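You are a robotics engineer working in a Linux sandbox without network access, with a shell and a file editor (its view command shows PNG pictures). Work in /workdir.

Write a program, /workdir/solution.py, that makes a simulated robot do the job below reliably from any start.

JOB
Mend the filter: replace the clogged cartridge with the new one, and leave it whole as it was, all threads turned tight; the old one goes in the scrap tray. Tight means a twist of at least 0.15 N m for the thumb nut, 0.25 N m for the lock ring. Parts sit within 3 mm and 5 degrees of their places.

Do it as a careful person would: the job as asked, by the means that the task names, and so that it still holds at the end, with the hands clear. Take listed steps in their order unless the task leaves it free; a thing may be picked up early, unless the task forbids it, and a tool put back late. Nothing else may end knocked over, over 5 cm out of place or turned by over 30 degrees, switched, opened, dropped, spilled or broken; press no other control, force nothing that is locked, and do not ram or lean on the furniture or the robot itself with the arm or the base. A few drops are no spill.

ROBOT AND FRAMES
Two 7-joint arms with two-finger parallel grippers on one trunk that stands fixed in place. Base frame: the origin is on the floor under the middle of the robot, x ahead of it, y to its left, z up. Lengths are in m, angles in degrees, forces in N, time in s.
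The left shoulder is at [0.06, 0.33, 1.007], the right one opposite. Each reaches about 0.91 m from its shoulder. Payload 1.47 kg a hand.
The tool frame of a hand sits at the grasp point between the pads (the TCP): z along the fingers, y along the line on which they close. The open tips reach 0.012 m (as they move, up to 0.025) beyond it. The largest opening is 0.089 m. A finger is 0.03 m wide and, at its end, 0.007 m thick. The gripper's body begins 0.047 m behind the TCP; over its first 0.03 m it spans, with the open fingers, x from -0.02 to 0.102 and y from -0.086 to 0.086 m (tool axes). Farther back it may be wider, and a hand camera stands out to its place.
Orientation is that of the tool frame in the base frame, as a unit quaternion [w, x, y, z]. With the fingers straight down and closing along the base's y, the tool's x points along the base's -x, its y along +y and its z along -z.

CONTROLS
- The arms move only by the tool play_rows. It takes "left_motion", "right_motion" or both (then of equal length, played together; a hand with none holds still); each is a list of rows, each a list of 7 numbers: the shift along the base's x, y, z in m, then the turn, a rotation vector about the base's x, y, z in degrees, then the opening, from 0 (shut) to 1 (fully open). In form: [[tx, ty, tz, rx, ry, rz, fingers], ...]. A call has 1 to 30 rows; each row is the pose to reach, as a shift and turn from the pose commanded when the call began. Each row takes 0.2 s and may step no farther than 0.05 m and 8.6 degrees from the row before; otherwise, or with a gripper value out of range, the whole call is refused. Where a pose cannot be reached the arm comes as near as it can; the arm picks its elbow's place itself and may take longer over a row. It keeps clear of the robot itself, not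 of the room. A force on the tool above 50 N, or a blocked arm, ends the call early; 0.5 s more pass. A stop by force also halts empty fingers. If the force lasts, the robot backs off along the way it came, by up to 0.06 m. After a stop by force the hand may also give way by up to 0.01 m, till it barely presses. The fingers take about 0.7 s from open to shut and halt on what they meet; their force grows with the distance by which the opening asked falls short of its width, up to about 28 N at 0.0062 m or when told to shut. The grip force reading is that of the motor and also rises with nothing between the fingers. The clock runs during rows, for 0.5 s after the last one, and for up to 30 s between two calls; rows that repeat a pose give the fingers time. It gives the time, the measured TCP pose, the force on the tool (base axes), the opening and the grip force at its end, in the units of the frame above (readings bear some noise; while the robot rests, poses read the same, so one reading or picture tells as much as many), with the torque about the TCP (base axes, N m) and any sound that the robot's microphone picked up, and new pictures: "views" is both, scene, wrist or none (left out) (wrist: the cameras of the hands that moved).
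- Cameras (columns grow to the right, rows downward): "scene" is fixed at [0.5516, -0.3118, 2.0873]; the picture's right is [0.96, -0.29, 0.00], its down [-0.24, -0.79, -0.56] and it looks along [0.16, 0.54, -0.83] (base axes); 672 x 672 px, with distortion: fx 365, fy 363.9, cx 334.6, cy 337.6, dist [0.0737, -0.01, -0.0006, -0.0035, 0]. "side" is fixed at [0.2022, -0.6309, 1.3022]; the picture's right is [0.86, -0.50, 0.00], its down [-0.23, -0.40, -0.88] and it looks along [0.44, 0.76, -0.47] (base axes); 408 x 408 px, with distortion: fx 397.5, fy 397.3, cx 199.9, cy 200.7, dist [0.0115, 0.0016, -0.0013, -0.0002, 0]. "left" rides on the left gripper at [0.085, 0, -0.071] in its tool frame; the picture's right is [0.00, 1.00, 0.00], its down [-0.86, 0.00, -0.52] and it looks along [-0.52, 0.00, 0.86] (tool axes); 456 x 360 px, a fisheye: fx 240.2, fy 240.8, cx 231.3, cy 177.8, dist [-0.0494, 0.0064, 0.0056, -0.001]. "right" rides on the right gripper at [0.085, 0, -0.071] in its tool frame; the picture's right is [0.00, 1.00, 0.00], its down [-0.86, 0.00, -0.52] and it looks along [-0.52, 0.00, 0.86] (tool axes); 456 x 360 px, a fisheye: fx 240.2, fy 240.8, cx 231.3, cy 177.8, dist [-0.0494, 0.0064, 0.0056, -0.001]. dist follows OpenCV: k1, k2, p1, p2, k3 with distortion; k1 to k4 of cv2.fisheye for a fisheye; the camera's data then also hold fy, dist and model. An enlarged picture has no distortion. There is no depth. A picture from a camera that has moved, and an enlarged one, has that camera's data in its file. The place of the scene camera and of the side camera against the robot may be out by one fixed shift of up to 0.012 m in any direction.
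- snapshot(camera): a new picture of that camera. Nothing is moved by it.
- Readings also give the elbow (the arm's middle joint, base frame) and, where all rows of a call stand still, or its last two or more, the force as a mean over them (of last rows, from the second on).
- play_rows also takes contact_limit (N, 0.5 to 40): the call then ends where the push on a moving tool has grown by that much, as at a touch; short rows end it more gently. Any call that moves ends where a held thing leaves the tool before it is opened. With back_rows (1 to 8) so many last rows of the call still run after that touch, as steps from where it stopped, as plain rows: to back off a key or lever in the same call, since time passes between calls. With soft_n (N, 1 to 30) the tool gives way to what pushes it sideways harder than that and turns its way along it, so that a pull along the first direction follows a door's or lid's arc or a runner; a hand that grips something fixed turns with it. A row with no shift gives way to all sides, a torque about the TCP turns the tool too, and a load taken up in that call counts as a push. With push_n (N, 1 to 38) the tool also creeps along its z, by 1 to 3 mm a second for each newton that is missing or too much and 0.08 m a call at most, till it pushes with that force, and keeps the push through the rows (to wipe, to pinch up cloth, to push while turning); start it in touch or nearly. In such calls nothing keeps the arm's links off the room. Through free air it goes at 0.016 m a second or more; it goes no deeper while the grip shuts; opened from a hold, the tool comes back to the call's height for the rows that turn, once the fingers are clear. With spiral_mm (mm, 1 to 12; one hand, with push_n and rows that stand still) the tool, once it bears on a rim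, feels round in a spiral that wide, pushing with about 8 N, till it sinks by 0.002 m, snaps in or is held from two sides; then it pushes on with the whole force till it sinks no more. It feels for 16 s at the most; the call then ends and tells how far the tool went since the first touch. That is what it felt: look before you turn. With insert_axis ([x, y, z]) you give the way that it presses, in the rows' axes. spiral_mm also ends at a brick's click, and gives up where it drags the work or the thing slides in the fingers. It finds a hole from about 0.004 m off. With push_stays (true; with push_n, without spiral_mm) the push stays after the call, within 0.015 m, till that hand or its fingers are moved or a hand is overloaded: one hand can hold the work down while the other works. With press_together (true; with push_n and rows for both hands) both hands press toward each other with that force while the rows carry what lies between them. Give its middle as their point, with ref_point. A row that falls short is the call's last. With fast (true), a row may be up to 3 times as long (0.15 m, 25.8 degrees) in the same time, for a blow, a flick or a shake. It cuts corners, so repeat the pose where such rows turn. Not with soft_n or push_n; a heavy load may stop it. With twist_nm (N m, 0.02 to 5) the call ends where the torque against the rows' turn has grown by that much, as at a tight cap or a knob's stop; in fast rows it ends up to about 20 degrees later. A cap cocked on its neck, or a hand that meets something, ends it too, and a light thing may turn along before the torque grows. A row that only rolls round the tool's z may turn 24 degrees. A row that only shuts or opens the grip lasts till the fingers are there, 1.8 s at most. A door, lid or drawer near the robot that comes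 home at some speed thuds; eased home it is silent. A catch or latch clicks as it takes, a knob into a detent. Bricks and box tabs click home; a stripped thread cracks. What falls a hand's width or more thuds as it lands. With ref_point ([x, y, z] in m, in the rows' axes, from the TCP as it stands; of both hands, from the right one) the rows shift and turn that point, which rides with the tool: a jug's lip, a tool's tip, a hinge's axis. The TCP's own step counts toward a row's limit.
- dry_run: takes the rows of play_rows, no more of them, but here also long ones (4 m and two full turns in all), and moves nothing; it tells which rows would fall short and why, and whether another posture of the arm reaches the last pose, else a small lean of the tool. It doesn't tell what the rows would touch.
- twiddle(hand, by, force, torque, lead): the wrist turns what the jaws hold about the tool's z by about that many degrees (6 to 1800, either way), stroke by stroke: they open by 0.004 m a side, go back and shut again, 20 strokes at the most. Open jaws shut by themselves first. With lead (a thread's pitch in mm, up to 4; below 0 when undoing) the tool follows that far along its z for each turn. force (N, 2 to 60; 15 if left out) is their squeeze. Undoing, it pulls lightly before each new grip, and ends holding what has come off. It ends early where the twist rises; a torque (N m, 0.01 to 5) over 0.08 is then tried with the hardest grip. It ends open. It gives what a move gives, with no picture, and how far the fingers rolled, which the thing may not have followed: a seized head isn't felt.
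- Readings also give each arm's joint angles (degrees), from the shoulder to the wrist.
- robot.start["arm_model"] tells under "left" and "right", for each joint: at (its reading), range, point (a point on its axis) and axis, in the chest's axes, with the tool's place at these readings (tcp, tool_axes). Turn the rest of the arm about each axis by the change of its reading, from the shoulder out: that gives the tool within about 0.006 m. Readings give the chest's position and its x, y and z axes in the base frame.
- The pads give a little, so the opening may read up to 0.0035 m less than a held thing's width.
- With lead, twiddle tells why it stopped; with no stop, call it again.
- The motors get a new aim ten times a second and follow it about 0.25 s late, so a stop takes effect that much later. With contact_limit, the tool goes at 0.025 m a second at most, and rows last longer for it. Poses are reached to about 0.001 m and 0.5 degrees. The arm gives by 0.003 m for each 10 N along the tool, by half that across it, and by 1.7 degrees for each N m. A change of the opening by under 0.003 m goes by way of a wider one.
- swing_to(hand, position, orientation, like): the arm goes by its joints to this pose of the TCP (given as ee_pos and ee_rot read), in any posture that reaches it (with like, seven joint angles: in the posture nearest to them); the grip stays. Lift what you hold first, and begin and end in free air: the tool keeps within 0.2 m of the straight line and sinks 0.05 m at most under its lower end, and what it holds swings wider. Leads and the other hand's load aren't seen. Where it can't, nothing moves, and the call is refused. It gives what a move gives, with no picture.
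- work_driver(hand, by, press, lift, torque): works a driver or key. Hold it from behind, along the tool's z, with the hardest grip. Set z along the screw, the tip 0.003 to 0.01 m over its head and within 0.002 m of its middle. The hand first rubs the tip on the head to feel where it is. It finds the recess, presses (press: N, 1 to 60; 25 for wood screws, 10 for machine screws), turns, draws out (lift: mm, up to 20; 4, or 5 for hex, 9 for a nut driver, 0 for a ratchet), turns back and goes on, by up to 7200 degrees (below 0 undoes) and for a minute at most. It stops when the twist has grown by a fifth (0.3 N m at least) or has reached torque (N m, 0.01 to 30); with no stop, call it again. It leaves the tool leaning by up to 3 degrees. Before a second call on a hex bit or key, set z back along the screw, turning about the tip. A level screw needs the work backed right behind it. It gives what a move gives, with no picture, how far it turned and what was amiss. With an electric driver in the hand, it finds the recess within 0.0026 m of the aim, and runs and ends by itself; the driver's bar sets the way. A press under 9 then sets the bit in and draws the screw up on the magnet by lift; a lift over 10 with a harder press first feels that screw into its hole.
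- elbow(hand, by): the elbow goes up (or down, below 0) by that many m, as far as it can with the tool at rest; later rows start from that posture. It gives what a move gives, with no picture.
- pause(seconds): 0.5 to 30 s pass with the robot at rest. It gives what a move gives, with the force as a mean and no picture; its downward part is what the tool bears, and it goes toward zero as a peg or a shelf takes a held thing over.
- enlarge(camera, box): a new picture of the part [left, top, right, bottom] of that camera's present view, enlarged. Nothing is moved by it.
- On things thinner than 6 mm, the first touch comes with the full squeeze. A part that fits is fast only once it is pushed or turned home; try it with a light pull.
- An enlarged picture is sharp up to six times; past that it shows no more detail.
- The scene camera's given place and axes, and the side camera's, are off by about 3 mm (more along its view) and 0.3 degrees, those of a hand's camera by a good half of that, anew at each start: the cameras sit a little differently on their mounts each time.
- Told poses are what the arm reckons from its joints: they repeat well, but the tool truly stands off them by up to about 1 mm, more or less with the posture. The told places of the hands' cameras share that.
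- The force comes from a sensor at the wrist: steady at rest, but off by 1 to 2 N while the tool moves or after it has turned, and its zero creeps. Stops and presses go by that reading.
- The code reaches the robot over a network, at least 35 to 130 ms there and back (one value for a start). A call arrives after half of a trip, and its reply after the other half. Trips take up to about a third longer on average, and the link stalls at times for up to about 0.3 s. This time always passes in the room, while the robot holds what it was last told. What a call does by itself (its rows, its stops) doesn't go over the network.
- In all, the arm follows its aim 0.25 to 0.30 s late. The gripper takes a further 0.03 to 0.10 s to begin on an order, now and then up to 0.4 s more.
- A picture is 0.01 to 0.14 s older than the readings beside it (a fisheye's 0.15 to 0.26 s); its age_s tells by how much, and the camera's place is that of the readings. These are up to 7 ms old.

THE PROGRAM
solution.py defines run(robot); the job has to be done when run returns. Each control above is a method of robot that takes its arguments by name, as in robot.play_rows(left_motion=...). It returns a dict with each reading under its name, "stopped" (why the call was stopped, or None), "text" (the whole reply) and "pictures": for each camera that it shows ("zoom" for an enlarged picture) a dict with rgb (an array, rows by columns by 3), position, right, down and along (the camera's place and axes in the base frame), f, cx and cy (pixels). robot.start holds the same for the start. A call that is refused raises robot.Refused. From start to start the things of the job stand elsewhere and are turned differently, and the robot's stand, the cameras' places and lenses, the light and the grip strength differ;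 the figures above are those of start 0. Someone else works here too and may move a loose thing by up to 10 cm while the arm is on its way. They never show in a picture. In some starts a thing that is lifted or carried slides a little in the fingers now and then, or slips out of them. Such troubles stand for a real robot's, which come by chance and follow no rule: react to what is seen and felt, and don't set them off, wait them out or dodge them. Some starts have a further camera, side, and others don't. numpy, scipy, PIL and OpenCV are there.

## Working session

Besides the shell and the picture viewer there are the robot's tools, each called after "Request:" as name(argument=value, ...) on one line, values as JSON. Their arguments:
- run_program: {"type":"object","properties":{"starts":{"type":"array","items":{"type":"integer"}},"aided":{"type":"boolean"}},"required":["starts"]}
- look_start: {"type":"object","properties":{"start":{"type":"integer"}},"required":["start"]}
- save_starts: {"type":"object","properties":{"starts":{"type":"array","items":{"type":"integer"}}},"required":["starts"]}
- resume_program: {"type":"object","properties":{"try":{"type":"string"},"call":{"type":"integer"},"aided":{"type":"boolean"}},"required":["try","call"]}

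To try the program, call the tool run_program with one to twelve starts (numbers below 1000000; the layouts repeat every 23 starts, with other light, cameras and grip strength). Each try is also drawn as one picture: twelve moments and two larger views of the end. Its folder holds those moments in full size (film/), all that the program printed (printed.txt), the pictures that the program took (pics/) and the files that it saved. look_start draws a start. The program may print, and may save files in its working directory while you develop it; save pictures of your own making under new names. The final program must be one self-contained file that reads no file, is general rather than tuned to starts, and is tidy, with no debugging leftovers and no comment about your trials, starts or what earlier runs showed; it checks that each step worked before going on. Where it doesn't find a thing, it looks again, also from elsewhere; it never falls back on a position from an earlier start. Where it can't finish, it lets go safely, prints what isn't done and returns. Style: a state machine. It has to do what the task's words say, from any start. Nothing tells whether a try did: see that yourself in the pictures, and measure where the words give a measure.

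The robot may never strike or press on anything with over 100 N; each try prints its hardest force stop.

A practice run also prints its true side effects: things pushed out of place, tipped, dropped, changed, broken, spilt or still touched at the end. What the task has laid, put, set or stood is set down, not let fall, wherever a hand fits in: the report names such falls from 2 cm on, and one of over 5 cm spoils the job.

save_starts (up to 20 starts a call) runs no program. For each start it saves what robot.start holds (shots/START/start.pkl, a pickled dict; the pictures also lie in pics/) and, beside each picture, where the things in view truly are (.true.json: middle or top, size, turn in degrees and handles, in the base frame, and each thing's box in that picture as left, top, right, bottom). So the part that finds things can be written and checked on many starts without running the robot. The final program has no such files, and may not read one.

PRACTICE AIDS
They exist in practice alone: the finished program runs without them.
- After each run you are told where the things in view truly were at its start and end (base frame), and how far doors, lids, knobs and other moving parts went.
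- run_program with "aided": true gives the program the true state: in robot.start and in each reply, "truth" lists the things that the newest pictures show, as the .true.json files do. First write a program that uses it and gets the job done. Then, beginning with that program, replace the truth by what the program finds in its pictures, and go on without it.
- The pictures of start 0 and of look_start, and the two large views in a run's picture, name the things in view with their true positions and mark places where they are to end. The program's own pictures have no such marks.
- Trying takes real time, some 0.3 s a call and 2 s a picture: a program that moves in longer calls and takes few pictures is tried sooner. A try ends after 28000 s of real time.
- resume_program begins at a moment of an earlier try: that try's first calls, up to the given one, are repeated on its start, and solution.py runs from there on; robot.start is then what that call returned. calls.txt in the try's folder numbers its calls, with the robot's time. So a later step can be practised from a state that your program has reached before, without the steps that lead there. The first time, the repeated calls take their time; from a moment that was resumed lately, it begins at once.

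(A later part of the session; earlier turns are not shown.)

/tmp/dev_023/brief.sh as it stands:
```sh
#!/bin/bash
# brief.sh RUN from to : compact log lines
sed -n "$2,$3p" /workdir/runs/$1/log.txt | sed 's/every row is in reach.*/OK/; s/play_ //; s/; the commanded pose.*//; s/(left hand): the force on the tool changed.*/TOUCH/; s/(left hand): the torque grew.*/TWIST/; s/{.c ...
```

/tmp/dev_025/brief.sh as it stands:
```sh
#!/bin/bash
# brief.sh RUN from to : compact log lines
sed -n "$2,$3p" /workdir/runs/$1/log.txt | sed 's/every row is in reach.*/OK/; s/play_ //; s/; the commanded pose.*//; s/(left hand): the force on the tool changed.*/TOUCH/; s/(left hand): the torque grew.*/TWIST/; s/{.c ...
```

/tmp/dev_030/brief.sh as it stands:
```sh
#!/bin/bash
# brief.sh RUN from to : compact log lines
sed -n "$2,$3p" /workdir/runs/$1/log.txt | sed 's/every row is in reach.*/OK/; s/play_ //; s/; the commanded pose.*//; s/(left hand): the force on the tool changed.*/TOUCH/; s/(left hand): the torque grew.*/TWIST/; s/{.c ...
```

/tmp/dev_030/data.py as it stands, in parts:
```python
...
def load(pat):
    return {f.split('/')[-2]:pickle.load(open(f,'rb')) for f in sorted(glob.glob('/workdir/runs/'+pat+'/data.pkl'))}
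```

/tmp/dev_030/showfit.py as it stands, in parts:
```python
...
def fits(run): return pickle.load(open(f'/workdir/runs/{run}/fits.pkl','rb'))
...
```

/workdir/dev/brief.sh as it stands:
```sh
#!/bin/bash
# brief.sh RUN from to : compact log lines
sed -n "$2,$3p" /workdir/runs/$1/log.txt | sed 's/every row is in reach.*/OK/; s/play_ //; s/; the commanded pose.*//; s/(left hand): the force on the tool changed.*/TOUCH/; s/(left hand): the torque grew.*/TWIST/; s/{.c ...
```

```bash
cd /workdir; W=210 dev/brief.sh 031_start88 402 470; echo; W=210 dev/brief.sh 031_start90 251 335
```

```text
===== park_nut t 574.1 call 309
310 dry_r reaches<choose<take_from_bench<pick OK
311 set_opening<take_from_bench<pick<take_off t=575.6 p=[0.5671,0.4215,0.8348] h=10.1 a=87.4 F=[-0.1,0.1,0.4] Tz=-0.01 w=0.0404
312 move<take_from_bench<pick<take_off t=579.0 p=[0.5694,0.4187,0.8336] h=13.7 a=110.1 F=[0.5,0.3,0.3] Tz=0.01 w=0.0404
313 enlar look<sight<take_from_bench<pick 
      FIT#73 thumb nut c=[0.5634 0.421  0.7621] tilt=87 hd=26 score=0.49 moved=3.9 true=[0.561,0.42,0.761] tilt 90 err=[2.4 1.  1.1] 0.1s
314 move<take_from_bench<pick<take_off t=580.4 p=[0.5685,0.4239,0.8348] h=26.2 a=110.0 F=[0.6,0.6,0.3] Tz=0.02 w=0.0404
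315 feel<take<take_from_bench<pick t=583.6 p=[0.5687,0.4234,0.7791] h=26.2 a=110.0 F=[0.0,-0.5,-0.1] Tz=-0.02 w=0.0404
316 set_opening<shut_on<take<take_from_bench t=584.8 p=[0.5687,0.4233,0.779] h=26.2 a=110.0 F=[0.2,-0.4,-0.3] Tz=-0.03 w=0.0252
317 feel<lift<dropping<take_off t=586.4 p=[0.5687,0.4233,0.7946] h=26.2 a=110.0 F=[0.0,0.2,-0.7] Tz=0.0 w=0.0252
318 move<lift<dropping<take_off t=589.4 p=[0.5691,0.4231,0.9692] h=26.2 a=110.0 F=[0.2,0.0,0.0] Tz=0.0 w=0.0252
319 dry_r reaches<choose<park<take_off OK
320 move<set_down<park<take_off t=598.0 p=[0.5841,0.4371,0.7979] h=11.7 a=27.2 F=[-1.3,-1.0,-0.4] Tz=0.08 w=0.0252
321 feel<set_down<park<take_off t=600.7 p=[0.584,0.4361,0.7739] h=11.6 a=26.7 F=[0.4,-0.1,0.1] Tz=0.02 w=0.0252 stopped in row 11 TOUCH
322 set_opening<release<set_down<park t=601.7 p=[0.584,0.4361,0.7739] h=11.6 a=26.7 F=[0.4,-0.2,-0.5] Tz=0.04 w=0.0428
323 move<set_down<park<take_off t=603.1 p=[0.5837,0.437,0.8297] h=11.6 a=26.7 F=[0.0,-0.4,-0.4] Tz=0.05 w=0.0428
324 enlar look<sight<set_down<park 
      FIT#74 thumb nut c=[0.6    0.4393 0.7552] tilt=0 hd=0 score=0.76 moved=0.7 true=[0.6,0.44,0.755] tilt 180 err=[ 0.  -0.7  0.2] 0.1s
===== park_nut t 603.1 call 324
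325 dry_r reaches<choose<take_from_bench<pick OK
326 set_opening<take_from_bench<pick<take_off t=604.2 p=[0.5838,0.4367,0.8301] h=11.6 a=27.2 F=[0.4,0.0,-0.5] Tz=0.02 w=0.04
327 move<take_from_bench<pick<take_off t=609.4 p=[0.604,0.443,0.8342] h=41.6 a=110.2 F=[0.9,1.0,0.1] Tz=0.02 w=0.04
328 enlar look<sight<take_from_bench<pick 
      FIT#75 thumb nut c=[0.6007 0.4407 0.7552] tilt=180 hd=0 score=0.67 moved=1.5 true=[0.6,0.44,0.755] tilt 180 err=[0.7 0.7 0.2] 0.1s
329 move<take_from_bench<pick<take_off t=610.5 p=[0.6052,0.444,0.8339] h=41.5 a=110.2 F=[0.9,0.8,0.1] Tz=0.02 w=0.04
330 feel<take<take_from_bench<pick t=613.7 p=[0.6048,0.4444,0.7791] h=41.5 a=110.2 F=[-0.3,0.4,-0.2] Tz=0.03 w=0.04
331 set_opening<shut_on<take<take_from_bench t=614.7 p=[0.6048,0.4443,0.7792] h=41.5 a=110.2 F=[-0.1,0.3,0.0] Tz=0.02 w=0.0248
332 feel<lift<dropping<take_off t=616.3 p=[0.605,0.4444,0.7942] h=41.5 a=110.2 F=[-0.1,-0.2,-0.2] Tz=-0.01 w=0.0248
333 move<lift<dropping<take_off t=619.3 p=[0.605,0.4442,0.9692] h=41.2 a=110.1 F=[0.3,-0.4,-0.2] Tz=-0.03 w=0.0248
334 dry_r reaches<choose<park<take_off OK
335 move<set_down<park<take_off t=655.4 p=[0.5372,0.4159,0.798] h=10.1 a=26.9 F=[-0.4,-1.4,-0.4] Tz=0.17 w=0.0248
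336 feel<set_down<park<take_off t=658.1 p=[0.5368,0.4159,0.7738] h=10.1 a=26.9 F=[0.2,0.4,-0.1] Tz=-0.03 w=0.0248 stopped in row 11 TOUCH
337 set_opening<release<set_down<park t=659.1 p=[0.5367,0.4159,0.7737] h=10.1 a=26.9 F=[-0.1,0.1,-0.2] Tz=-0.02 w=0.0424
338 move<set_down<park<take_off t=660.5 p=[0.537,0.4161,0.8295] h=10.1 a=27.0 F=[-0.1,0.2,-0.6] Tz=-0.03 w=0.0428
339 enlar look<sight<set_down<park 
      FIT#76 thumb nut c=[0.5577 0.4176 0.7612] tilt=90 hd=12 score=0.78 moved=3.4 true=[0.557,0.418,0.761] tilt 90 err=[ 0.7 -0.4  0.2] 0.1s
===== park_nut t 660.5 call 339
340 dry_r reaches<choose<take_from_bench<pick OK
341 set_opening<take_from_bench<pick<take_off t=661.5 p=[0.5374,0.4159,0.8306] h=10.1 a=26.9 F=[-0.2,0.3,-0.1] Tz=-0.05 w=0.0396
342 move<take_from_bench<pick<take_off t=666.5 p=[0.5632,0.418,0.8339] h=12.3 a=110.0 F=[0.4,1.3,0.0] Tz=0.07 w=0.0396
343 enlar look<sight<take_from_bench<pick 
      FIT#77 thumb nut c=[0.5585 0.4175 0.7611] tilt=89 hd=13 score=0.75 moved=0.6 true=[0.557,0.418,0.761] tilt 90 err=[ 1.5 -0.5  0.1] 0.1s
344 move<take_from_bench<pick<take_off t=667.6 p=[0.5642,0.4191,0.8343] h=12.7 a=109.9 F=[0.5,1.2,-0.1] Tz=0.07 w=0.0396
345 feel<take<take_from_bench<pick t=670.8 p=[0.5642,0.419,0.7794] h=12.7 a=109.9 F=[0.2,0.1,0.1] Tz=-0.01 w=0.0396
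346 set_opening<shut_on<take<take_from_bench t=672.0 p=[0.5642,0.4191,0.7794] h=12.7 a=109.9 F=[0.1,0.5,0.1] Tz=0.01 w=0.0232
347 feel<lift<dropping<take_off t=673.6 p=[0.5642,0.4189,0.795] h=12.7 a=109.9 F=[-0.3,0.1,-0.7] Tz=0.0 w=0.0232
348 move<lift<dropping<take_off t=676.6 p=[0.5643,0.4183,0.9698] h=12.6 a=109.9 F=[-0.3,0.2,-0.6] Tz=0.01 w=0.0232
349 dry_r reaches<choose<park<take_off OK
350 move<set_down<park<take_off t=700.4 p=[0.6233,0.4368,0.7982] h=11.0 a=27.0 F=[-0.8,-1.1,-0.9] Tz=0.1 w=0.0232
351 feel<set_down<park<take_off t=703.1 p=[0.6233,0.4368,0.774] h=11.0 a=27.0 F=[-0.3,0.1,0.6] Tz=-0.04 w=0.0232 stopped in row 10 TOUCH
352 set_opening<release<set_down<park t=704.0 p=[0.6233,0.4369,0.7741] h=11.0 a=27.0 F=[-0.1,0.2,0.3] Tz=-0.03 w=0.0412
353 move<set_down<park<take_off t=705.4 p=[0.623,0.4366,0.8301] h=11.0 a=27.0 F=[0.1,-0.1,0.0] Tz=0.01 w=0.0412
354 enlar look<sight<set_down<park 
      FIT#78 thumb nut c=[0.6412 0.4392 0.7552] tilt=0 hd=0 score=0.75 moved=1.5 true=[0.641,0.44,0.755] tilt 0 err=[ 0.2 -0.8  0.2] 0.2s
===== park_disc t 705.4 call 354
355 set_opening<take_from_filter<pick<take_off t=706.9 p=[0.6231,0.4366,0.8301] h=11.0 a=27.0 F=[0.0,-0.3,0.2] Tz=0.03 w=0.0492
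356 move<take_from_filter<pick<take_off t=710.9 p=[0.6217,0.1568,0.9592] h=-17.0 a=89.8 F=[0.4,1.5,0.5] Tz=0.0 w=0.0492
357 enlar look<find_axis<take_from_filter<pick 
      FIT#79 end disc c=[0.6224 0.1566 0.8932] tilt=0 hd=0 score=0.41 moved=0.8 true=[0.303,0.24,0.005] tilt 0 err=[319.4 -83.4 888.2] 0.1s
      FIT#80 rod's tip c=[0.6223 0.1565 0.9102] tilt=0 hd=0 score=0.96 moved=0.1 true=[0.621,0.157,0.829] tilt 0 err=[ 1.3 -0.5 81.2] 0.0s
358 feel<take<take_from_filter<pick t=713.6 p=[0.6223,0.1566,0.9147] h=-17.2 a=90.0 F=[-0.1,-0.1,-0.2] Tz=0.0 w=0.0492
359 set_opening<shut_on<take<take_from_filter t=714.8 p=[0.6222,0.1565,0.9148] h=-17.2 a=90.0 F=[0.1,-0.5,-0.4] Tz=-0.02 w=0.008
!!!!! park_disc Setback the fingers missed the end disc
360 set_opening<release<clear_hand<attempt t=715.8 p=[0.6223,0.1565,0.9148] h=-17.2 a=90.0 F=[0.2,-0.1,-0.2] Tz=0.0 w=0.0256
361 dry_r reaches<withdraw<go_aloft<clear_hand OK
362 move<withdraw<go_aloft<clear_hand t=718.2 p=[0.5373,0.1829,1.0297] h=-17.2 a=89.9 F=[-0.2,-0.4,0.0] Tz=0.0 w=0.0256
363 swing swing<go_aloft<clear_hand<attempt t=719.5 p=[0.5303,0.1798,1.1194] h=0.2 a=60.0 F=[-0.2,-0.8,-0.2] Tz=0.05 w=0.0256
===== park_disc t 719.5 call 363
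364 swing swing<go_aloft<overview<candidates t=720.3 p=[0.5303,0.1798,1.1196] h=0.1 a=60.0 F=[-0.4,-0.9,-0.1] Tz=0.06 w=0.0256

!!!!! park_disc Setback the end disc slipped out
209 set_opening<release<clear_hand<attempt t=389.3 p=[0.6824,0.3373,0.8335] h=-63.8 a=60.0 F=[0.4,0.5,0.0] Tz=-0.03 w=0.018
210 move<is_seated<clear_hand<attempt t=391.3 p=[0.682,0.3373,0.9634] h=-63.7 a=60.0 F=[0.1,0.1,0.0] Tz=0.0 w=0.018
211 move<misfit<_mis<is_seated t=394.7 p=[0.7232,0.2851,0.9587] h=-3.8 a=90.0 F=[0.2,0.2,0.3] Tz=0.01 w=0.018
212 set_opening<misfit<_mis<is_seated t=395.7 p=[0.7232,0.2851,0.9587] h=-3.8 a=90.0 F=[0.0,0.2,0.1] Tz=0.01 w=0.013
213 feel<misfit<_mis<is_seated t=397.9 p=[0.7232,0.2848,0.9277] h=-3.9 a=90.0 F=[-0.1,0.0,-0.1] Tz=0.0 w=0.013
214 feel<misfit<_mis<is_seated t=400.3 p=[0.7234,0.2852,0.9132] h=-3.9 a=90.0 F=[0.5,0.2,0.3] Tz=0.0 w=0.013
215 move<misfit<_mis<is_seated t=401.5 p=[0.7233,0.2852,0.9585] h=-3.8 a=89.9 F=[0.0,0.2,-0.3] Tz=-0.01 w=0.013
      MISFIT end disc -9.2
216 dry_r reaches<withdraw<go_aloft<clear_hand OK
217 move<withdraw<go_aloft<clear_hand t=404.4 p=[0.5596,0.2957,1.0296] h=-3.9 a=89.9 F=[-0.1,0.1,-0.1] Tz=0.0 w=0.013
218 swing swing<go_aloft<clear_hand<attempt t=405.8 p=[0.5293,0.1799,1.1205] h=-0.2 a=59.9 F=[0.0,0.1,0.0] Tz=-0.01 w=0.013
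===== park_disc t 405.8 call 218
219 swing swing<go_aloft<overview<candidates t=406.6 p=[0.5296,0.1798,1.1201] h=-0.3 a=60.0 F=[0.0,0.2,-0.1] Tz=-0.01 w=0.013
220 set_opening<overview<candidates<search t=408.0 p=[0.5296,0.1798,1.1201] h=-0.3 a=60.0 F=[0.1,0.1,-0.1] Tz=0.0 w=0.0889
221 snaps snapshot<overview<candidates<search 
222 enlar look<candidates<search<whereabouts 
      FIT#22 end disc c=[0.6781 0.339  0.7539] tilt=0 hd=0 score=0.41 moved=5.3 true=[0.678,0.334,0.761] tilt 26 err=[ 0.1  5.  -7.1] 0.3s
      FIT#23 end disc c=[0.6887 0.3207 0.766 ] tilt=87 hd=153 score=0.47 moved=21.1 true=[0.678,0.334,0.761] tilt 26 err=[ 10.7 -13.3   5. ] 1.0s
      FIT#24 end disc c=[0.679  0.3355 0.7598] tilt=25 hd=142 score=0.60 moved=5.8 true=[0.678,0.334,0.761] tilt 26 err=[ 1.   1.5 -1.2] 1.5s
223 dry_r reaches<choose<rake<take_from_bench OK
224 move<rake<take_from_bench<pick t=415.2 p=[0.6608,0.3374,0.9596] h=0.8 a=29.9 F=[0.1,0.4,-0.4] Tz=-0.04 w=0.0889
225 enlar look<sight<rake<take_from_bench 
      FIT#25 end disc c=[0.678  0.3348 0.7595] tilt=25 hd=149 score=0.74 moved=0.9 true=[0.678,0.334,0.761] tilt 26 err=[-0.   0.8 -1.5] 0.3s
      FIT#26 end disc c=[0.6759 0.3349 0.7726] tilt=24 hd=137 score=0.60 moved=1.5 true=[0.678,0.334,0.761] tilt 26 err=[-2.1  0.9 11.6] 0.1s
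226 set_opening<rake<take_from_bench<pick t=416.8 p=[0.6609,0.337,0.9597] h=0.4 a=29.9 F=[-0.1,0.3,-0.4] Tz=-0.03 w=0.0
227 move<rake<take_from_bench<pick t=418.4 p=[0.6605,0.3367,0.8226] h=0.4 a=29.9 F=[-0.2,0.2,-0.4] Tz=-0.01 w=0.0
228 feel<rake<take_from_bench<pick t=421.4 p=[0.6607,0.3376,0.7915] h=0.4 a=29.9 F=[0.2,0.2,0.1] Tz=-0.03 w=0.0
229 move<rake<take_from_bench<pick t=424.0 p=[0.6605,0.3374,0.9598] h=0.4 a=29.9 F=[0.3,-0.1,0.0] Tz=0.02 w=0.0
230 set_opening<rake<take_from_bench<pick t=425.6 p=[0.6606,0.3376,0.9596] h=0.4 a=29.9 F=[0.4,-0.2,-0.2] Tz=0.03 w=0.0889
231 enlar look<sight<rake<take_from_bench 
      FIT#27 end disc c=[0.6784 0.3356 0.7601] tilt=23 hd=133 score=0.76 moved=10.4 true=[0.678,0.334,0.761] tilt 26 err=[ 0.4  1.6 -0.9] 0.3s
232 dry_r reaches<choose<rake<take_from_bench OK
233 move<rake<take_from_bench<pick t=427.5 p=[0.6606,0.3375,0.9597] h=0.4 a=29.9 F=[0.4,-0.6,-0.2] Tz=0.08 w=0.0889
234 enlar look<sight<rake<take_from_bench 
      FIT#28 end disc c=[0.6784 0.3357 0.7596] tilt=23 hd=132 score=0.77 moved=0.0 true=[0.678,0.334,0.761] tilt 26 err=[ 0.4  1.7 -1.4] 0.2s
      FIT#29 end disc c=[0.6756 0.3352 0.772 ] tilt=22 hd=127 score=0.60 moved=1.4 true=[0.678,0.334,0.761] tilt 26 err=[-2.4  1.2 11. ] 0.1s
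235 set_opening<rake<take_from_bench<pick t=429.1 p=[0.6606,0.3376,0.9596] h=0.4 a=29.9 F=[0.4,-0.4,-0.2] Tz=0.05 w=0.0
236 move<rake<take_from_bench<pick t=430.7 p=[0.6603,0.3377,0.8215] h=0.4 a=29.9 F=[0.4,0.0,-0.3] Tz=0.0 w=0.0
237 feel<rake<take_from_bench<pick t=433.7 p=[0.6604,0.3381,0.7907] h=0.4 a=29.9 F=[-0.2,0.1,0.3] Tz=0.0 w=0.0
238 move<rake<take_from_bench<pick t=436.3 p=[0.6606,0.3378,0.9596] h=0.4 a=29.9 F=[0.5,0.1,0.6] Tz=-0.01 w=0.0
239 set_opening<rake<take_from_bench<pick t=437.6 p=[0.6603,0.3381,0.9594] h=0.7 a=30.3 F=[-0.1,-0.3,0.2] Tz=0.03 w=0.0886
240 enlar look<sight<rake<take_from_bench 
      FIT#30 end disc c=[0.6782 0.3348 0.76  ] tilt=25 hd=148 score=0.73 moved=11.3 true=[0.678,0.334,0.761] tilt 26 err=[ 0.2  0.8 -1. ] 0.2s
241 dry_r reaches<choose<rake<take_from_bench OK
242 move<rake<take_from_bench<pick t=439.3 p=[0.6602,0.3367,0.9595] h=0.7 a=30.3 F=[0.1,-0.1,0.5] Tz=0.01 w=0.0886
243 enlar look<sight<rake<take_from_bench 
      FIT#31 end disc c=[0.6779 0.335  0.7598] tilt=25 hd=151 score=0.76 moved=0.3 true=[0.678,0.334,0.761] tilt 26 err=[-0.1  1.  -1.2] 0.2s
      FIT#32 end disc c=[0.6758 0.335  0.7721] tilt=23 hd=142 score=0.61 moved=0.9 true=[0.678,0.334,0.761] tilt 26 err=[-2.2  1.  11.1] 0.1s
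244 set_opening<rake<take_from_bench<pick t=441.0 p=[0.6602,0.3366,0.9595] h=0.7 a=30.3 F=[0.1,0.2,0.2] Tz=-0.02 w=0.0
245 move<rake<take_from_bench<pick t=442.6 p=[0.6599,0.3371,0.8222] h=0.7 a=30.3 F=[-0.1,0.5,0.5] Tz=-0.06 w=0.0
246 feel<rake<take_from_bench<pick t=445.6 p=[0.6603,0.3366,0.7911] h=0.7 a=30.3 F=[-0.1,-0.2,0.1] Tz=0.02 w=0.0
247 move<rake<take_from_bench<pick t=448.2 p=[0.6603,0.3372,0.9594] h=0.7 a=30.3 F=[-0.2,-0.3,0.0] Tz=0.05 w=0.0
248 set_opening<rake<take_from_bench<pick t=449.5 p=[0.6602,0.337,0.9595] h=0.3 a=29.9 F=[-0.1,-0.1,0.1] Tz=0.01 w=0.0889
249 enlar look<sight<rake<take_from_bench 
      FIT#33 end disc c=[0.6779 0.3351 0.7599] tilt=25 hd=152 score=0.76 moved=10.6 true=[0.678,0.334,0.761] tilt 26 err=[-0.1  1.1 -1.1] 0.3s
250 dry_r reaches<choose<rake<take_from_bench OK
251 move<rake<take_from_bench<pick t=451.4 p=[0.6602,0.3369,0.9595] h=0.3 a=29.9 F=[0.2,-0.1,-0.1] Tz=0.02 w=0.0889
252 enlar look<sight<rake<take_from_bench 
      FIT#34 end disc c=[0.6779 0.335  0.7598] tilt=25 hd=153 score=0.76 moved=0.1 true=[0.678,0.334,0.761] tilt 26 err=[-0.1  1.  -1.2] 0.2s
      FIT#35 end disc c=[0.676  0.3356 0.7717] tilt=23 hd=154 score=0.66 moved=0.5 true=[0.678,0.334,0.761] tilt 26 err=[-2.   1.6 10.7] 0.2s
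253 set_opening<rake<take_from_bench<pick t=453.1 p=[0.6602,0.3369,0.9596] h=0.3 a=29.9 F=[0.0,-0.2,0.0] Tz=0.03 w=0.0
254 move<rake<take_from_bench<pick t=454.7 p=[0.6601,0.3368,0.8215] h=0.3 a=29.9 F=[-0.3,-0.1,-0.1] Tz=0.01 w=0.0
255 feel<rake<take_from_bench<pick t=457.7 p=[0.6604,0.3372,0.7909] h=0.3 a=29.7 F=[0.1,-0.3,0.3] Tz=0.04 w=0.0
256 move<rake<take_from_bench<pick t=460.3 p=[0.6603,0.3368,0.96] h=0.3 a=29.9 F=[-0.1,0.0,-0.1] Tz=-0.01 w=0.0
257 set_opening<rake<take_from_bench<pick t=461.6 p=[0.6598,0.3367,0.9596] h=0.7 a=29.9 F=[-0.1,0.0,-0.4] Tz=0.0 w=0.0889
258 enlar look<sight<rake<take_from_bench 
      FIT#36 end disc c=[0.6778 0.3351 0.7599] tilt=25 hd=152 score=0.76 moved=10.9 true=[0.678,0.334,0.761] tilt 26 err=[-0.2  1.1 -1.1] 0.5s
259 dry_r reaches<choose<rake<take_from_bench OK
260 move<rake<take_from_bench<pick t=463.3 p=[0.6599,0.3368,0.9597] h=0.7 a=29.9 F=[-0.2,-0.2,-0.3] Tz=0.02 w=0.0889
261 enlar look<sight<rake<take_from_bench 
      FIT#37 end disc c=[0.6784 0.3355 0.7592] tilt=21 hd=140 score=0.75 moved=0.8 true=[0.678,0.334,0.761] tilt 26 err=[ 0.4  1.5 -1.8] 0.2s
      FIT#38 end disc c=[0.6761 0.3356 0.7712] tilt=22 hd=154 score=0.62 moved=0.5 true=[0.678,0.334,0.761] tilt 26 err=[-1.9  1.6 10.2] 0.1s
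262 set_opening<rake<take_from_bench<pick t=464.9 p=[0.6599,0.3367,0.9597] h=0.7 a=29.9 F=[-0.3,0.1,-0.3] Tz=-0.01 w=0.0
263 move<rake<take_from_bench<pick t=466.5 p=[0.6596,0.3369,0.8216] h=0.5 a=30.0 F=[-0.3,-0.5,-0.3] Tz=0.07 w=0.0
264 feel<rake<take_from_bench<pick t=469.5 p=[0.6598,0.3374,0.7912] h=0.7 a=30.0 F=[0.3,0.0,0.4] Tz=0.01 w=0.0
265 move<rake<take_from_bench<pick t=472.1 p=[0.6602,0.3373,0.9597] h=0.7 a=30.0 F=[0.5,0.4,0.2] Tz=-0.05 w=0.0
266 set_opening<rake<take_from_bench<pick t=473.4 p=[0.6603,0.3372,0.9597] h=0.5 a=30.0 F=[0.2,0.2,0.1] Tz=-0.02 w=0.0889
267 enlar look<sight<rake<take_from_bench 
      FIT#39 end disc c=[0.678  0.335  0.7594] tilt=24 hd=152 score=0.75 moved=11.2 true=[0.678,0.334,0.761] tilt 26 err=[-0.   1.  -1.6] 0.2s
!!!!! park_disc Setback the end disc keeps eluding the hand
268 dry_r reaches<withdraw<go_aloft<clear_hand OK
269 move<withdraw<go_aloft<clear_hand t=476.0 p=[0.5603,0.3363,1.0301] h=0.7 a=30.0 F=[0.4,0.0,0.0] Tz=0.01 w=0.0889
270 swing swing<go_aloft<clear_hand<attempt t=480.2 p=[0.5301,0.1798,1.1204] h=-0.2 a=59.9 F=[0.5,0.2,0.5] Tz=-0.01 w=0.0889
===== park_disc t 480.2 call 270
```

```bash
cd /workdir; W=230 dev/brief.sh 031_start88 150 232; python3 - <<'E'
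import pickle
F=pickle.load(open('/workdir/runs/031_start88/fits.pkl','rb'))
last=None
for i,f in enumerate(F[:82]):
    t=f['truth'].get('end disc'); 
    c=t and (t['centre'],t['tilt'])
    if c!=last: print(i,f['n'],c)
    last=c
E
```

```text
126 move<comes_free<undo<undo_nut t=255.2 p=[0.6213,0.1567,0.9328] h=117.7 a=90.1 F=[0.7,-1.0,-6.7] Tz=0.01 w=0.0248
127 move<comes_free<undo<undo_nut t=256.2 p=[0.6213,0.1567,0.9328] h=117.7 a=90.1 F=[-1.9,-0.2,-0.2] Tz=0.0 w=0.0248
128 set_opening<release<regrip<undo t=257.1 p=[0.6214,0.1567,0.933] h=117.7 a=90.1 F=[-0.6,-0.2,0.0] Tz=-0.01 w=0.0428
129 swivel<regrip<undo<undo_nut t=260.7 p=[0.6213,0.1564,0.933] h=-152.1 a=90.1 F=[0.5,-0.5,0.1] Tz=0.0 w=0.0428
130 set_opening<shut_on<regrip<undo t=261.7 p=[0.6214,0.1566,0.933] h=-152.1 a=90.0 F=[0.4,-0.7,0.0] Tz=0.01 w=0.0248
131 swivel<undo<undo_nut t=265.7 p=[0.6217,0.1568,0.9331] h=117.9 a=89.9 F=[-0.5,-0.1,0.0] Tz=0.0 w=0.0248
132 move<comes_free<undo<undo_nut t=266.8 p=[0.6218,0.157,0.936] h=117.9 a=89.9 F=[-0.6,0.3,-0.3] Tz=-0.01 w=0.0248
===== park_nut t 266.8 call 132
133 feel<lift<dropping<take_off t=268.3 p=[0.6219,0.1567,0.9512] h=117.9 a=89.9 F=[-0.5,-0.2,-0.3] Tz=0.0 w=0.0248
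134 move<lift<dropping<take_off t=269.3 p=[0.6218,0.1566,0.9672] h=117.9 a=90.0 F=[0.0,-0.2,-0.5] Tz=0.0 w=0.0248
135 dry_r reaches<dropping<take_off<park_nut OK
136 move<dropping<take_off<park_nut t=276.4 p=[0.6485,0.1957,0.9691] h=-98.4 a=64.4 F=[-1.0,-0.7,-0.6] Tz=0.05 w=0.0248
137 move<dropping<take_off<park_nut t=280.0 p=[0.6526,0.2022,0.8437] h=-137.4 a=59.7 F=[0.3,0.1,-0.5] Tz=0.0 w=0.0248
      INJECTED DROP park_nut [0.6531 0.2022 0.8439]
138 set_opening<dropping<take_off<park_nut t=281.3 p=[0.6534,0.2023,0.8438] h=-137.3 a=60.0 F=[0.7,-0.1,-0.2] Tz=-0.04 w=0.0368
139 pause dropping<take_off<park_nut t=282.8 p=[0.6534,0.2023,0.8438] h=-137.3 a=60.0 F=[0.6,0.0,-0.5] Tz=-0.03 w=0.0368
140 set_opening<dropping<take_off<park_nut t=283.8 p=[0.6534,0.2023,0.8438] h=-137.3 a=60.0 F=[0.8,-0.1,-0.2] Tz=-0.05 w=0.0
!!!!! park_nut Setback the thumb nut slipped out
141 set_opening<release<clear_hand<attempt t=284.8 p=[0.6534,0.2023,0.8438] h=-137.3 a=60.0 F=[0.6,0.0,-0.3] Tz=-0.03 w=0.018
142 move<is_seated<clear_hand<attempt t=286.6 p=[0.6536,0.2026,0.9634] h=-137.2 a=59.9 F=[0.4,0.1,-0.2] Tz=-0.02 w=0.018
143 move<misfit<_mis<is_seated t=291.6 p=[0.6212,0.1563,0.9591] h=-17.1 a=90.0 F=[-1.4,-0.5,-0.4] Tz=-0.02 w=0.018
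144 set_opening<misfit<_mis<is_seated t=292.6 p=[0.6212,0.1563,0.9591] h=-17.1 a=90.0 F=[-1.4,-0.6,-0.3] Tz=-0.02 w=0.0108
145 feel<misfit<_mis<is_seated t=294.1 p=[0.6219,0.1561,0.9399] h=-17.1 a=90.0 F=[0.1,0.2,-0.1] Tz=0.01 w=0.0108
146 feel<misfit<_mis<is_seated t=296.5 p=[0.6214,0.1562,0.9247] h=-17.1 a=90.0 F=[0.1,-0.4,0.3] Tz=0.0 w=0.0108
147 move<misfit<_mis<is_seated t=297.5 p=[0.6218,0.1563,0.9601] h=-17.1 a=89.9 F=[-0.3,-0.7,0.3] Tz=-0.01 w=0.0108
      MISFIT thumb nut -10.0
148 dry_r reaches<withdraw<go_aloft<clear_hand OK
149 move<withdraw<go_aloft<clear_hand t=299.9 p=[0.5376,0.1826,1.0295] h=-17.1 a=90.0 F=[-0.1,-0.5,-0.1] Tz=0.0 w=0.0108
150 swing swing<go_aloft<clear_hand<attempt t=301.3 p=[0.5297,0.1801,1.1199] h=-0.1 a=60.0 F=[0.1,-0.6,-0.2] Tz=0.04 w=0.0108
===== park_nut t 301.3 call 150
151 swing swing<go_aloft<overview<candidates t=302.1 p=[0.5298,0.1799,1.12] h=-0.3 a=60.1 F=[0.1,-0.6,-0.6] Tz=0.04 w=0.0108
152 set_opening<overview<candidates<search t=303.4 p=[0.5299,0.1799,1.1199] h=-0.2 a=60.1 F=[0.0,-0.4,-0.6] Tz=0.02 w=0.0888
153 snaps snapshot<overview<candidates<search 
154 enlar look<candidates<search<whereabouts 
      FIT#16 thumb nut c=[0.6889 0.1243 0.7552] tilt=0 hd=0 score=0.72 moved=7.1 true=[0.688,0.126,0.755] tilt 0 err=[ 0.9 -1.7  0.2] 0.1s
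      FIT#17 thumb nut c=[0.6786 0.1187 0.7612] tilt=90 hd=165 score=0.41 moved=17.4 true=[0.688,0.126,0.755] tilt 0 err=[-9.4 -7.3  6.2] 0.4s
      FIT#18 thumb nut c=[0.6899 0.1241 0.7594] tilt=21 hd=161 score=0.75 moved=5.2 true=[0.688,0.126,0.755] tilt 0 err=[ 1.9 -1.9  4.4] 0.7s
155 dry_r reaches<choose<take_from_bench<pick OK
156 set_opening<take_from_bench<pick<take_off t=307.8 p=[0.5299,0.1799,1.1199] h=-0.2 a=60.1 F=[0.1,-0.6,-0.2] Tz=0.04 w=0.0396
157 move<take_from_bench<pick<take_off t=311.3 p=[0.6967,0.1219,0.8317] h=-18.2 a=90.0 F=[-0.1,-0.5,0.2] Tz=0.01 w=0.0396
158 enlar look<sight<take_from_bench<pick 
      FIT#19 thumb nut c=[0.6889 0.1255 0.7552] tilt=0 hd=0 score=0.78 moved=1.2 true=[0.688,0.126,0.755] tilt 0 err=[ 0.9 -0.5  0.2] 0.2s
      FIT#20 thumb nut c=[0.6966 0.1229 0.7672] tilt=0 hd=0 score=0.47 moved=1.0 true=[0.688,0.126,0.755] tilt 0 err=[ 8.6 -3.1 12.2] 0.2s
159 move<take_from_bench<pick<take_off t=312.6 p=[0.6966,0.123,0.8318] h=-18.2 a=90.0 F=[0.1,-0.2,0.3] Tz=0.0 w=0.0396
160 feel<take<take_from_bench<pick t=315.8 p=[0.6966,0.1227,0.7763] h=-18.2 a=90.0 F=[0.0,-0.1,0.2] Tz=0.0 w=0.0396
161 set_opening<shut_on<take<take_from_bench t=316.8 p=[0.6967,0.1228,0.7764] h=-18.2 a=90.0 F=[0.2,0.1,-0.1] Tz=0.0 w=0.0248
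162 feel<lift<dropping<take_off t=318.4 p=[0.6962,0.1227,0.7916] h=-18.2 a=90.0 F=[-0.2,-0.2,-0.7] Tz=-0.01 w=0.0248
163 move<lift<dropping<take_off t=321.1 p=[0.6969,0.1229,0.9446] h=-18.3 a=89.8 F=[-0.5,0.2,0.3] Tz=0.01 w=0.0 heard: thud stopped in row 11 (left hand): the held thing left the tool
164 pause move<lift<dropping<take_off t=322.6 p=[0.6965,0.1232,0.9429] h=-18.2 a=90.0 F=[0.3,0.0,-0.2] Tz=-0.01 w=0.0
!!!!! park_nut Setback the thumb nut slipped out
165 set_opening<release<clear_hand<attempt t=323.4 p=[0.6965,0.1231,0.943] h=-18.2 a=90.0 F=[0.2,0.0,0.0] Tz=0.0 w=0.018
166 dry_r reaches<withdraw<go_aloft<clear_hand OK
167 move<withdraw<go_aloft<clear_hand t=326.3 p=[0.5347,0.1752,1.0278] h=-18.3 a=90.0 F=[0.0,-0.4,0.0] Tz=0.0 w=0.018
168 swing swing<go_aloft<clear_hand<attempt t=327.7 p=[0.53,0.1802,1.1195] h=0.1 a=60.2 F=[-0.3,-0.2,-0.3] Tz=0.0 w=0.018
===== park_nut t 327.7 call 168
169 swing swing<go_aloft<overview<candidates t=328.4 p=[0.5302,0.1801,1.1198] h=0.1 a=60.3 F=[-0.1,-0.3,-0.4] Tz=0.01 w=0.018
170 set_opening<overview<candidates<search t=329.8 p=[0.5302,0.1801,1.12] h=0.0 a=59.8 F=[-0.3,-0.3,-0.3] Tz=0.02 w=0.0888
171 snaps snapshot<overview<candidates<search 
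172 enlar look<candidates<search<whereabouts 
      FIT#21 thumb nut c=[0.6858 0.115  0.7552] tilt=0 hd=0 score=0.38 moved=4.9 true=[0.682,0.116,0.761] tilt 90 err=[ 3.8 -1.  -5.8] 0.1s
      FIT#22 thumb nut c=[0.6825 0.1139 0.7615] tilt=91 hd=45 score=0.70 moved=4.9 true=[0.682,0.116,0.761] tilt 90 err=[ 0.5 -2.1  0.5] 0.4s
      FIT#23 thumb nut c=[0.6843 0.1127 0.7612] tilt=41 hd=-163 score=0.41 moved=3.3 true=[0.682,0.116,0.761] tilt 90 err=[ 2.3 -3.3  0.2] 0.9s
173 dry_r reaches<choose<rake<take_from_bench OK
174 move<rake<take_from_bench<pick t=337.6 p=[0.6758,0.1018,0.9616] h=70.7 a=39.9 F=[0.2,-0.5,0.1] Tz=0.03 w=0.0888
175 enlar look<sight<rake<take_from_bench 
      FIT#24 thumb nut c=[0.6823 0.1153 0.7611] tilt=91 hd=46 score=0.83 moved=1.3 true=[0.682,0.116,0.761] tilt 90 err=[ 0.3 -0.7  0.1] 0.2s
      FIT#25 thumb nut c=[0.6822 0.1143 0.7723] tilt=93 hd=45 score=0.74 moved=0.7 true=[0.682,0.116,0.761] tilt 90 err=[ 0.2 -1.7 11.3] 0.1s
176 set_opening<rake<take_from_bench<pick t=339.2 p=[0.6758,0.1019,0.9617] h=70.7 a=39.9 F=[0.3,-0.7,0.1] Tz=0.05 w=0.0
177 move<rake<take_from_bench<pick t=340.9 p=[0.6763,0.1022,0.8263] h=70.7 a=39.9 F=[0.2,-0.3,-0.5] Tz=0.03 w=0.0
178 feel<rake<take_from_bench<pick t=343.9 p=[0.6767,0.101,0.7993] h=70.7 a=39.9 F=[0.0,0.1,0.8] Tz=0.01 w=0.0 stopped in row 12 TOUCH
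179 move<rake<take_from_bench<pick t=346.7 p=[0.6616,0.0852,0.7981] h=70.7 a=39.9 F=[0.1,-0.5,0.1] Tz=0.02 w=0.0
180 move<rake<take_from_bench<pick t=349.3 p=[0.6607,0.0857,0.9613] h=70.7 a=39.9 F=[0.0,-0.3,0.1] Tz=0.01 w=0.0
181 set_opening<rake<take_from_bench<pick t=350.7 p=[0.6607,0.0857,0.9614] h=70.7 a=39.9 F=[-0.4,-0.2,-0.1] Tz=-0.04 w=0.0888
182 enlar look<sight<rake<take_from_bench 
      FIT#26 thumb nut c=[0.6834 0.1147 0.7611] tilt=92 hd=38 score=0.83 moved=12.2 true=[0.683,0.116,0.761] tilt 90 err=[ 0.4 -1.3  0.1] 0.2s
      FIT#27 thumb nut c=[0.6825 0.1131 0.7731] tilt=91 hd=39 score=0.74 moved=11.4 true=[0.683,0.116,0.761] tilt 90 err=[-0.5 -2.9 12.1] 0.1s
183 dry_r reaches<choose<rake<take_from_bench OK
184 move<rake<take_from_bench<pick t=354.2 p=[0.6773,0.1026,0.9619] h=70.7 a=39.9 F=[0.1,-0.3,-0.2] Tz=0.01 w=0.0888
185 enlar look<sight<rake<take_from_bench 
      FIT#28 thumb nut c=[0.6834 0.1148 0.761 ] tilt=91 hd=38 score=0.87 moved=0.1 true=[0.683,0.116,0.761] tilt 90 err=[ 0.4 -1.2 -0. ] 0.1s
      FIT#29 thumb nut c=[0.6832 0.1138 0.7724] tilt=93 hd=37 score=0.77 moved=0.5 true=[0.683,0.116,0.761] tilt 90 err=[ 0.2 -2.2 11.4] 0.1s
186 set_opening<rake<take_from_bench<pick t=356.1 p=[0.6773,0.1026,0.9619] h=70.7 a=39.9 F=[0.1,-0.3,0.1] Tz=0.02 w=0.0
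187 move<rake<take_from_bench<pick t=357.7 p=[0.6774,0.1026,0.8257] h=70.7 a=39.9 F=[-0.3,-0.3,0.2] Tz=-0.02 w=0.0
0 4 ([0.62, 0.157, 0.893], 0)
11 78 ([0.621, 0.157, 0.893], 0)
34 200 ([0.303, 0.24, 0.005], 0)
```

```bash
cd /workdir; W=230 dev/brief.sh 031_start88 232 256;  python3 - <<'E'
import pickle
F=pickle.load(open('/workdir/runs/031_start88/fits.pkl','rb'))
for i,f in enumerate(F[10:40]):
    t=f['truth'].get('end disc'); 
    print(i+10,f['n'],t and (t['centre'],t['tilt']), list(f['truth']))
E
grep -n "heard" runs/031_start88/log.txt | cut -c1-260 | head
```

```text
187 move<rake<take_from_bench<pick t=357.7 p=[0.6774,0.1026,0.8257] h=70.7 a=39.9 F=[-0.3,-0.3,0.2] Tz=-0.02 w=0.0
188 feel<rake<take_from_bench<pick t=360.6 p=[0.6776,0.1018,0.7994] h=71.2 a=40.0 F=[0.3,0.4,0.2] Tz=0.02 w=0.0 stopped in row 12 TOUCH
189 move<rake<take_from_bench<pick t=363.4 p=[0.6619,0.0865,0.7986] h=71.2 a=40.0 F=[0.0,0.4,-0.4] Tz=-0.02 w=0.0
190 move<rake<take_from_bench<pick t=366.0 p=[0.6619,0.0866,0.962] h=71.2 a=40.0 F=[0.3,0.5,0.0] Tz=0.02 w=0.0
191 set_opening<rake<take_from_bench<pick t=367.3 p=[0.6619,0.0866,0.9618] h=71.2 a=40.0 F=[0.3,0.3,-0.1] Tz=0.02 w=0.0888
192 enlar look<sight<rake<take_from_bench 
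      FIT#30 thumb nut c=[0.6841 0.1145 0.7617] tilt=92 hd=35 score=0.74 moved=11.4 true=[0.683,0.116,0.761] tilt 90 err=[ 1.1 -1.5  0.7] 0.2s
      FIT#31 thumb nut c=[0.683  0.1132 0.7726] tilt=93 hd=35 score=0.75 moved=10.6 true=[0.683,0.116,0.761] tilt 90 err=[-0.  -2.8 11.6] 0.1s
193 dry_r reaches<choose<take_from_bench<pick OK
194 set_opening<take_from_bench<pick<take_off t=370.0 p=[0.6619,0.0866,0.9618] h=71.2 a=40.0 F=[0.2,0.4,0.0] Tz=0.0 w=0.04
195 move<take_from_bench<pick<take_off t=374.4 p=[0.69,0.1252,0.8458] h=35.2 a=109.9 F=[0.7,1.0,0.1] Tz=0.03 w=0.04
196 enlar look<sight<take_from_bench<pick 
      FIT#32 thumb nut c=[0.6842 0.1149 0.7618] tilt=90 hd=34 score=0.71 moved=13.4 true=[0.683,0.116,0.761] tilt 90 err=[ 1.2 -1.1  0.8] 0.3s
      FIT#33 thumb nut c=[0.6908 0.1201 0.7719] tilt=95 hd=36 score=0.48 moved=9.2 true=[0.683,0.116,0.761] tilt 90 err=[ 7.8  4.1 10.9] 0.2s
197 dry_r reaches<choose<rake<take_from_bench OK
198 set_opening<rake<take_from_bench<pick t=377.4 p=[0.6904,0.1254,0.8463] h=35.2 a=109.9 F=[0.2,1.2,-0.2] Tz=0.06 w=0.0884
199 move<rake<take_from_bench<pick t=381.6 p=[0.6785,0.1025,0.9613] h=71.0 a=40.1 F=[0.4,0.5,-0.3] Tz=0.03 w=0.0884 heard: thud,thud
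200 enlar look<sight<rake<take_from_bench 
      FIT#34 thumb nut c=[0.684  0.115  0.7608] tilt=91 hd=35 score=0.86 moved=0.3 true=[0.683,0.116,0.761] tilt 90 err=[ 1.  -1.  -0.2] 0.1s
      FIT#35 thumb nut c=[0.6839 0.114  0.772 ] tilt=92 hd=35 score=0.76 moved=0.4 true=[0.683,0.116,0.761] tilt 90 err=[ 0.9 -2.  11. ] 0.1s
201 set_opening<rake<take_from_bench<pick t=383.2 p=[0.6785,0.1025,0.9614] h=71.0 a=40.1 F=[0.5,0.5,-0.2] Tz=0.03 w=0.0
202 move<rake<take_from_bench<pick t=384.8 p=[0.6783,0.1033,0.8261] h=71.0 a=40.1 F=[0.1,0.0,-0.5] Tz=0.01 w=0.0
203 feel<rake<take_from_bench<pick t=387.8 p=[0.6783,0.1022,0.7993] h=70.9 a=39.9 F=[0.4,0.7,1.0] Tz=0.05 w=0.0 stopped in row 12 TOUCH
204 move<rake<take_from_bench<pick t=390.6 p=[0.6635,0.0864,0.7984] h=70.9 a=39.9 F=[0.1,0.4,0.2] Tz=-0.01 w=0.0
205 move<rake<take_from_bench<pick t=393.2 p=[0.6627,0.0868,0.9622] h=70.9 a=40.1 F=[0.1,0.6,0.1] Tz=-0.01 w=0.0
10 21 ([0.62, 0.157, 0.893], 0) ['filter head', 'new cartridge', 'end disc', 'filter dome', 'thumb nut', 'lock ring', 'clogged cartridge', 'filter scrap', 'filter board', 'scrap tray', 'filter leaflet']
11 78 ([0.621, 0.157, 0.893], 0) ['filter head', 'new cartridge', 'end disc', 'filter dome', 'thumb nut', 'lock ring', 'clogged cartridge', 'filter scrap', 'filter board', 'scrap tray', 'filter leaflet']
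12 78 ([0.621, 0.157, 0.893], 0) ['filter head', 'new cartridge', 'end disc', 'filter dome', 'thumb nut', 'lock ring', 'clogged cartridge', 'filter scrap', 'filter board', 'scrap tray', 'filter leaflet']
13 88 ([0.621, 0.157, 0.893], 0) ['filter head', 'new cartridge', 'end disc', 'filter dome', 'thumb nut', 'lock ring', 'clogged cartridge', 'filter scrap', 'filter board', 'filter leaflet', 'scrap tray']
14 91 ([0.621, 0.157, 0.893], 0) ['filter head', 'new cartridge', 'end disc', 'filter dome', 'thumb nut', 'lock ring', 'clogged cartridge', 'filter scrap', 'filter board', 'scrap tray', 'filter leaflet']
15 91 ([0.621, 0.157, 0.893], 0) ['filter head', 'new cartridge', 'end disc', 'filter dome', 'thumb nut', 'lock ring', 'clogged cartridge', 'filter scrap', 'filter board', 'scrap tray', 'filter leaflet']
16 154 ([0.621, 0.157, 0.893], 0) ['filter head', 'new cartridge', 'end disc', 'filter dome', 'thumb nut', 'lock ring', 'clogged cartridge', 'filter scrap', 'filter board']
17 154 ([0.621, 0.157, 0.893], 0) ['filter head', 'new cartridge', 'end disc', 'filter dome', 'thumb nut', 'lock ring', 'clogged cartridge', 'filter scrap', 'filter board']
18 154 ([0.621, 0.157, 0.893], 0) ['filter head', 'new cartridge', 'end disc', 'filter dome', 'thumb nut', 'lock ring', 'clogged cartridge', 'filter scrap', 'filter board']
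19 158 ([0.621, 0.157, 0.893], 0) ['filter head', 'new cartridge', 'end disc', 'filter dome', 'thumb nut', 'lock ring', 'clogged cartridge', 'filter scrap', 'filter board', 'scrap tray', 'filter leaflet']
20 158 ([0.621, 0.157, 0.893], 0) ['filter head', 'new cartridge', 'end disc', 'filter dome', 'thumb nut', 'lock ring', 'clogged cartridge', 'filter scrap', 'filter board', 'scrap tray', 'filter leaflet']
21 172 ([0.621, 0.157, 0.893], 0) ['filter head', 'new cartridge', 'end disc', 'filter dome', 'thumb nut', 'lock ring', 'clogged cartridge', 'filter scrap', 'filter board']
22 172 ([0.621, 0.157, 0.893], 0) ['filter head', 'new cartridge', 'end disc', 'filter dome', 'thumb nut', 'lock ring', 'clogged cartridge', 'filter scrap', 'filter board']
23 172 ([0.621, 0.157, 0.893], 0) ['filter head', 'new cartridge', 'end disc', 'filter dome', 'thumb nut', 'lock ring', 'clogged cartridge', 'filter scrap', 'filter board']
24 175 ([0.621, 0.157, 0.893], 0) ['filter head', 'new cartridge', 'end disc', 'filter dome', 'thumb nut', 'lock ring', 'clogged cartridge', 'filter scrap', 'filter board', 'scrap tray', 'filter leaflet']
25 175 ([0.621, 0.157, 0.893], 0) ['filter head', 'new cartridge', 'end disc', 'filter dome', 'thumb nut', 'lock ring', 'clogged cartridge', 'filter scrap', 'filter board', 'scrap tray', 'filter leaflet']
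26 182 ([0.621, 0.157, 0.893], 0) ['filter head', 'new cartridge', 'end disc', 'filter dome', 'thumb nut', 'lock ring', 'clogged cartridge', 'filter scrap', 'filter board', 'scrap tray', 'filter leaflet']
27 182 ([0.621, 0.157, 0.893], 0) ['filter head', 'new cartridge', 'end disc', 'filter dome', 'thumb nut', 'lock ring', 'clogged cartridge', 'filter scrap', 'filter board', 'scrap tray', 'filter leaflet']
28 185 ([0.621, 0.157, 0.893], 0) ['filter head', 'new cartridge', 'end disc', 'filter dome', 'thumb nut', 'lock ring', 'clogged cartridge', 'filter scrap', 'filter board', 'scrap tray', 'filter leaflet']
29 185 ([0.621, 0.157, 0.893], 0) ['filter head', 'new cartridge', 'end disc', 'filter dome', 'thumb nut', 'lock ring', 'clogged cartridge', 'filter scrap', 'filter board', 'scrap tray', 'filter leaflet']
30 192 ([0.621, 0.157, 0.893], 0) ['filter head', 'new cartridge', 'end disc', 'filter dome', 'thumb nut', 'lock ring', 'clogged cartridge', 'filter scrap', 'filter board', 'scrap tray', 'filter leaflet']
31 192 ([0.621, 0.157, 0.893], 0) ['filter head', 'new cartridge', 'end disc', 'filter dome', 'thumb nut', 'lock ring', 'clogged cartridge', 'filter scrap', 'filter board', 'scrap tray', 'filter leaflet']
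32 196 ([0.621, 0.157, 0.893], 0) ['filter head', 'new cartridge', 'end disc', 'filter dome', 'thumb nut', 'lock ring', 'clogged cartridge', 'filter scrap', 'filter board', 'scrap tray', 'filter leaflet']
33 196 ([0.621, 0.157, 0.893], 0) ['filter head', 'new cartridge', 'end disc', 'filter dome', 'thumb nut', 'lock ring', 'clogged cartridge', 'filter scrap', 'filter board', 'scrap tray', 'filter leaflet']
34 200 ([0.303, 0.24, 0.005], 0) ['filter head', 'new cartridge', 'end disc', 'filter dome', 'thumb nut', 'lock ring', 'clogged cartridge', 'filter scrap', 'filter board', 'scrap tray', 'filter leaflet']
35 200 ([0.303, 0.24, 0.005], 0) ['filter head', 'new cartridge', 'end disc', 'filter dome', 'thumb nut', 'lock ring', 'clogged cartridge', 'filter scrap', 'filter board', 'scrap tray', 'filter leaflet']
36 207 ([0.303, 0.24, 0.005], 0) ['filter head', 'new cartridge', 'end disc', 'filter dome', 'thumb nut', 'lock ring', 'clogged cartridge', 'filter scrap', 'filter board', 'scrap tray', 'filter leaflet']
37 207 ([0.303, 0.24, 0.005], 0) ['filter head', 'new cartridge', 'end disc', 'filter dome', 'thumb nut', 'lock ring', 'clogged cartridge', 'filter scrap', 'filter board', 'scrap tray', 'filter leaflet']
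38 210 ([0.303, 0.24, 0.005], 0) ['filter head', 'new cartridge', 'end disc', 'filter dome', 'thumb nut', 'lock ring', 'clogged cartridge', 'filter scrap', 'filter board', 'scrap tray', 'filter leaflet']
39 210 ([0.303, 0.24, 0.005], 0) ['filter head', 'new cartridge', 'end disc', 'filter dome', 'thumb nut', 'lock ring', 'clogged cartridge', 'filter scrap', 'filter board', 'scrap tray', 'filter leaflet']
197:163 play_ move<lift<dropping<take_off t=321.1 p=[0.6969, 0.1229, 0.9446] h=-18.3 a=89.8 F=[-0.5, 0.2, 0.3] Tz=0.01 w=0.0 q=[22, 44, -7, 57, 5, 79, -2] heard: thud stopped in row 11 (left hand): the held thing left the tool; the commanded pose is now the me
248:199 play_ move<rake<take_from_bench<pick t=381.6 p=[0.6785, 0.1025, 0.9613] h=71.0 a=40.1 F=[0.4, 0.5, -0.3] Tz=0.03 w=0.0884 q=[38, 53, -4, 51, -45, 94, 111] heard: thud, thud
```

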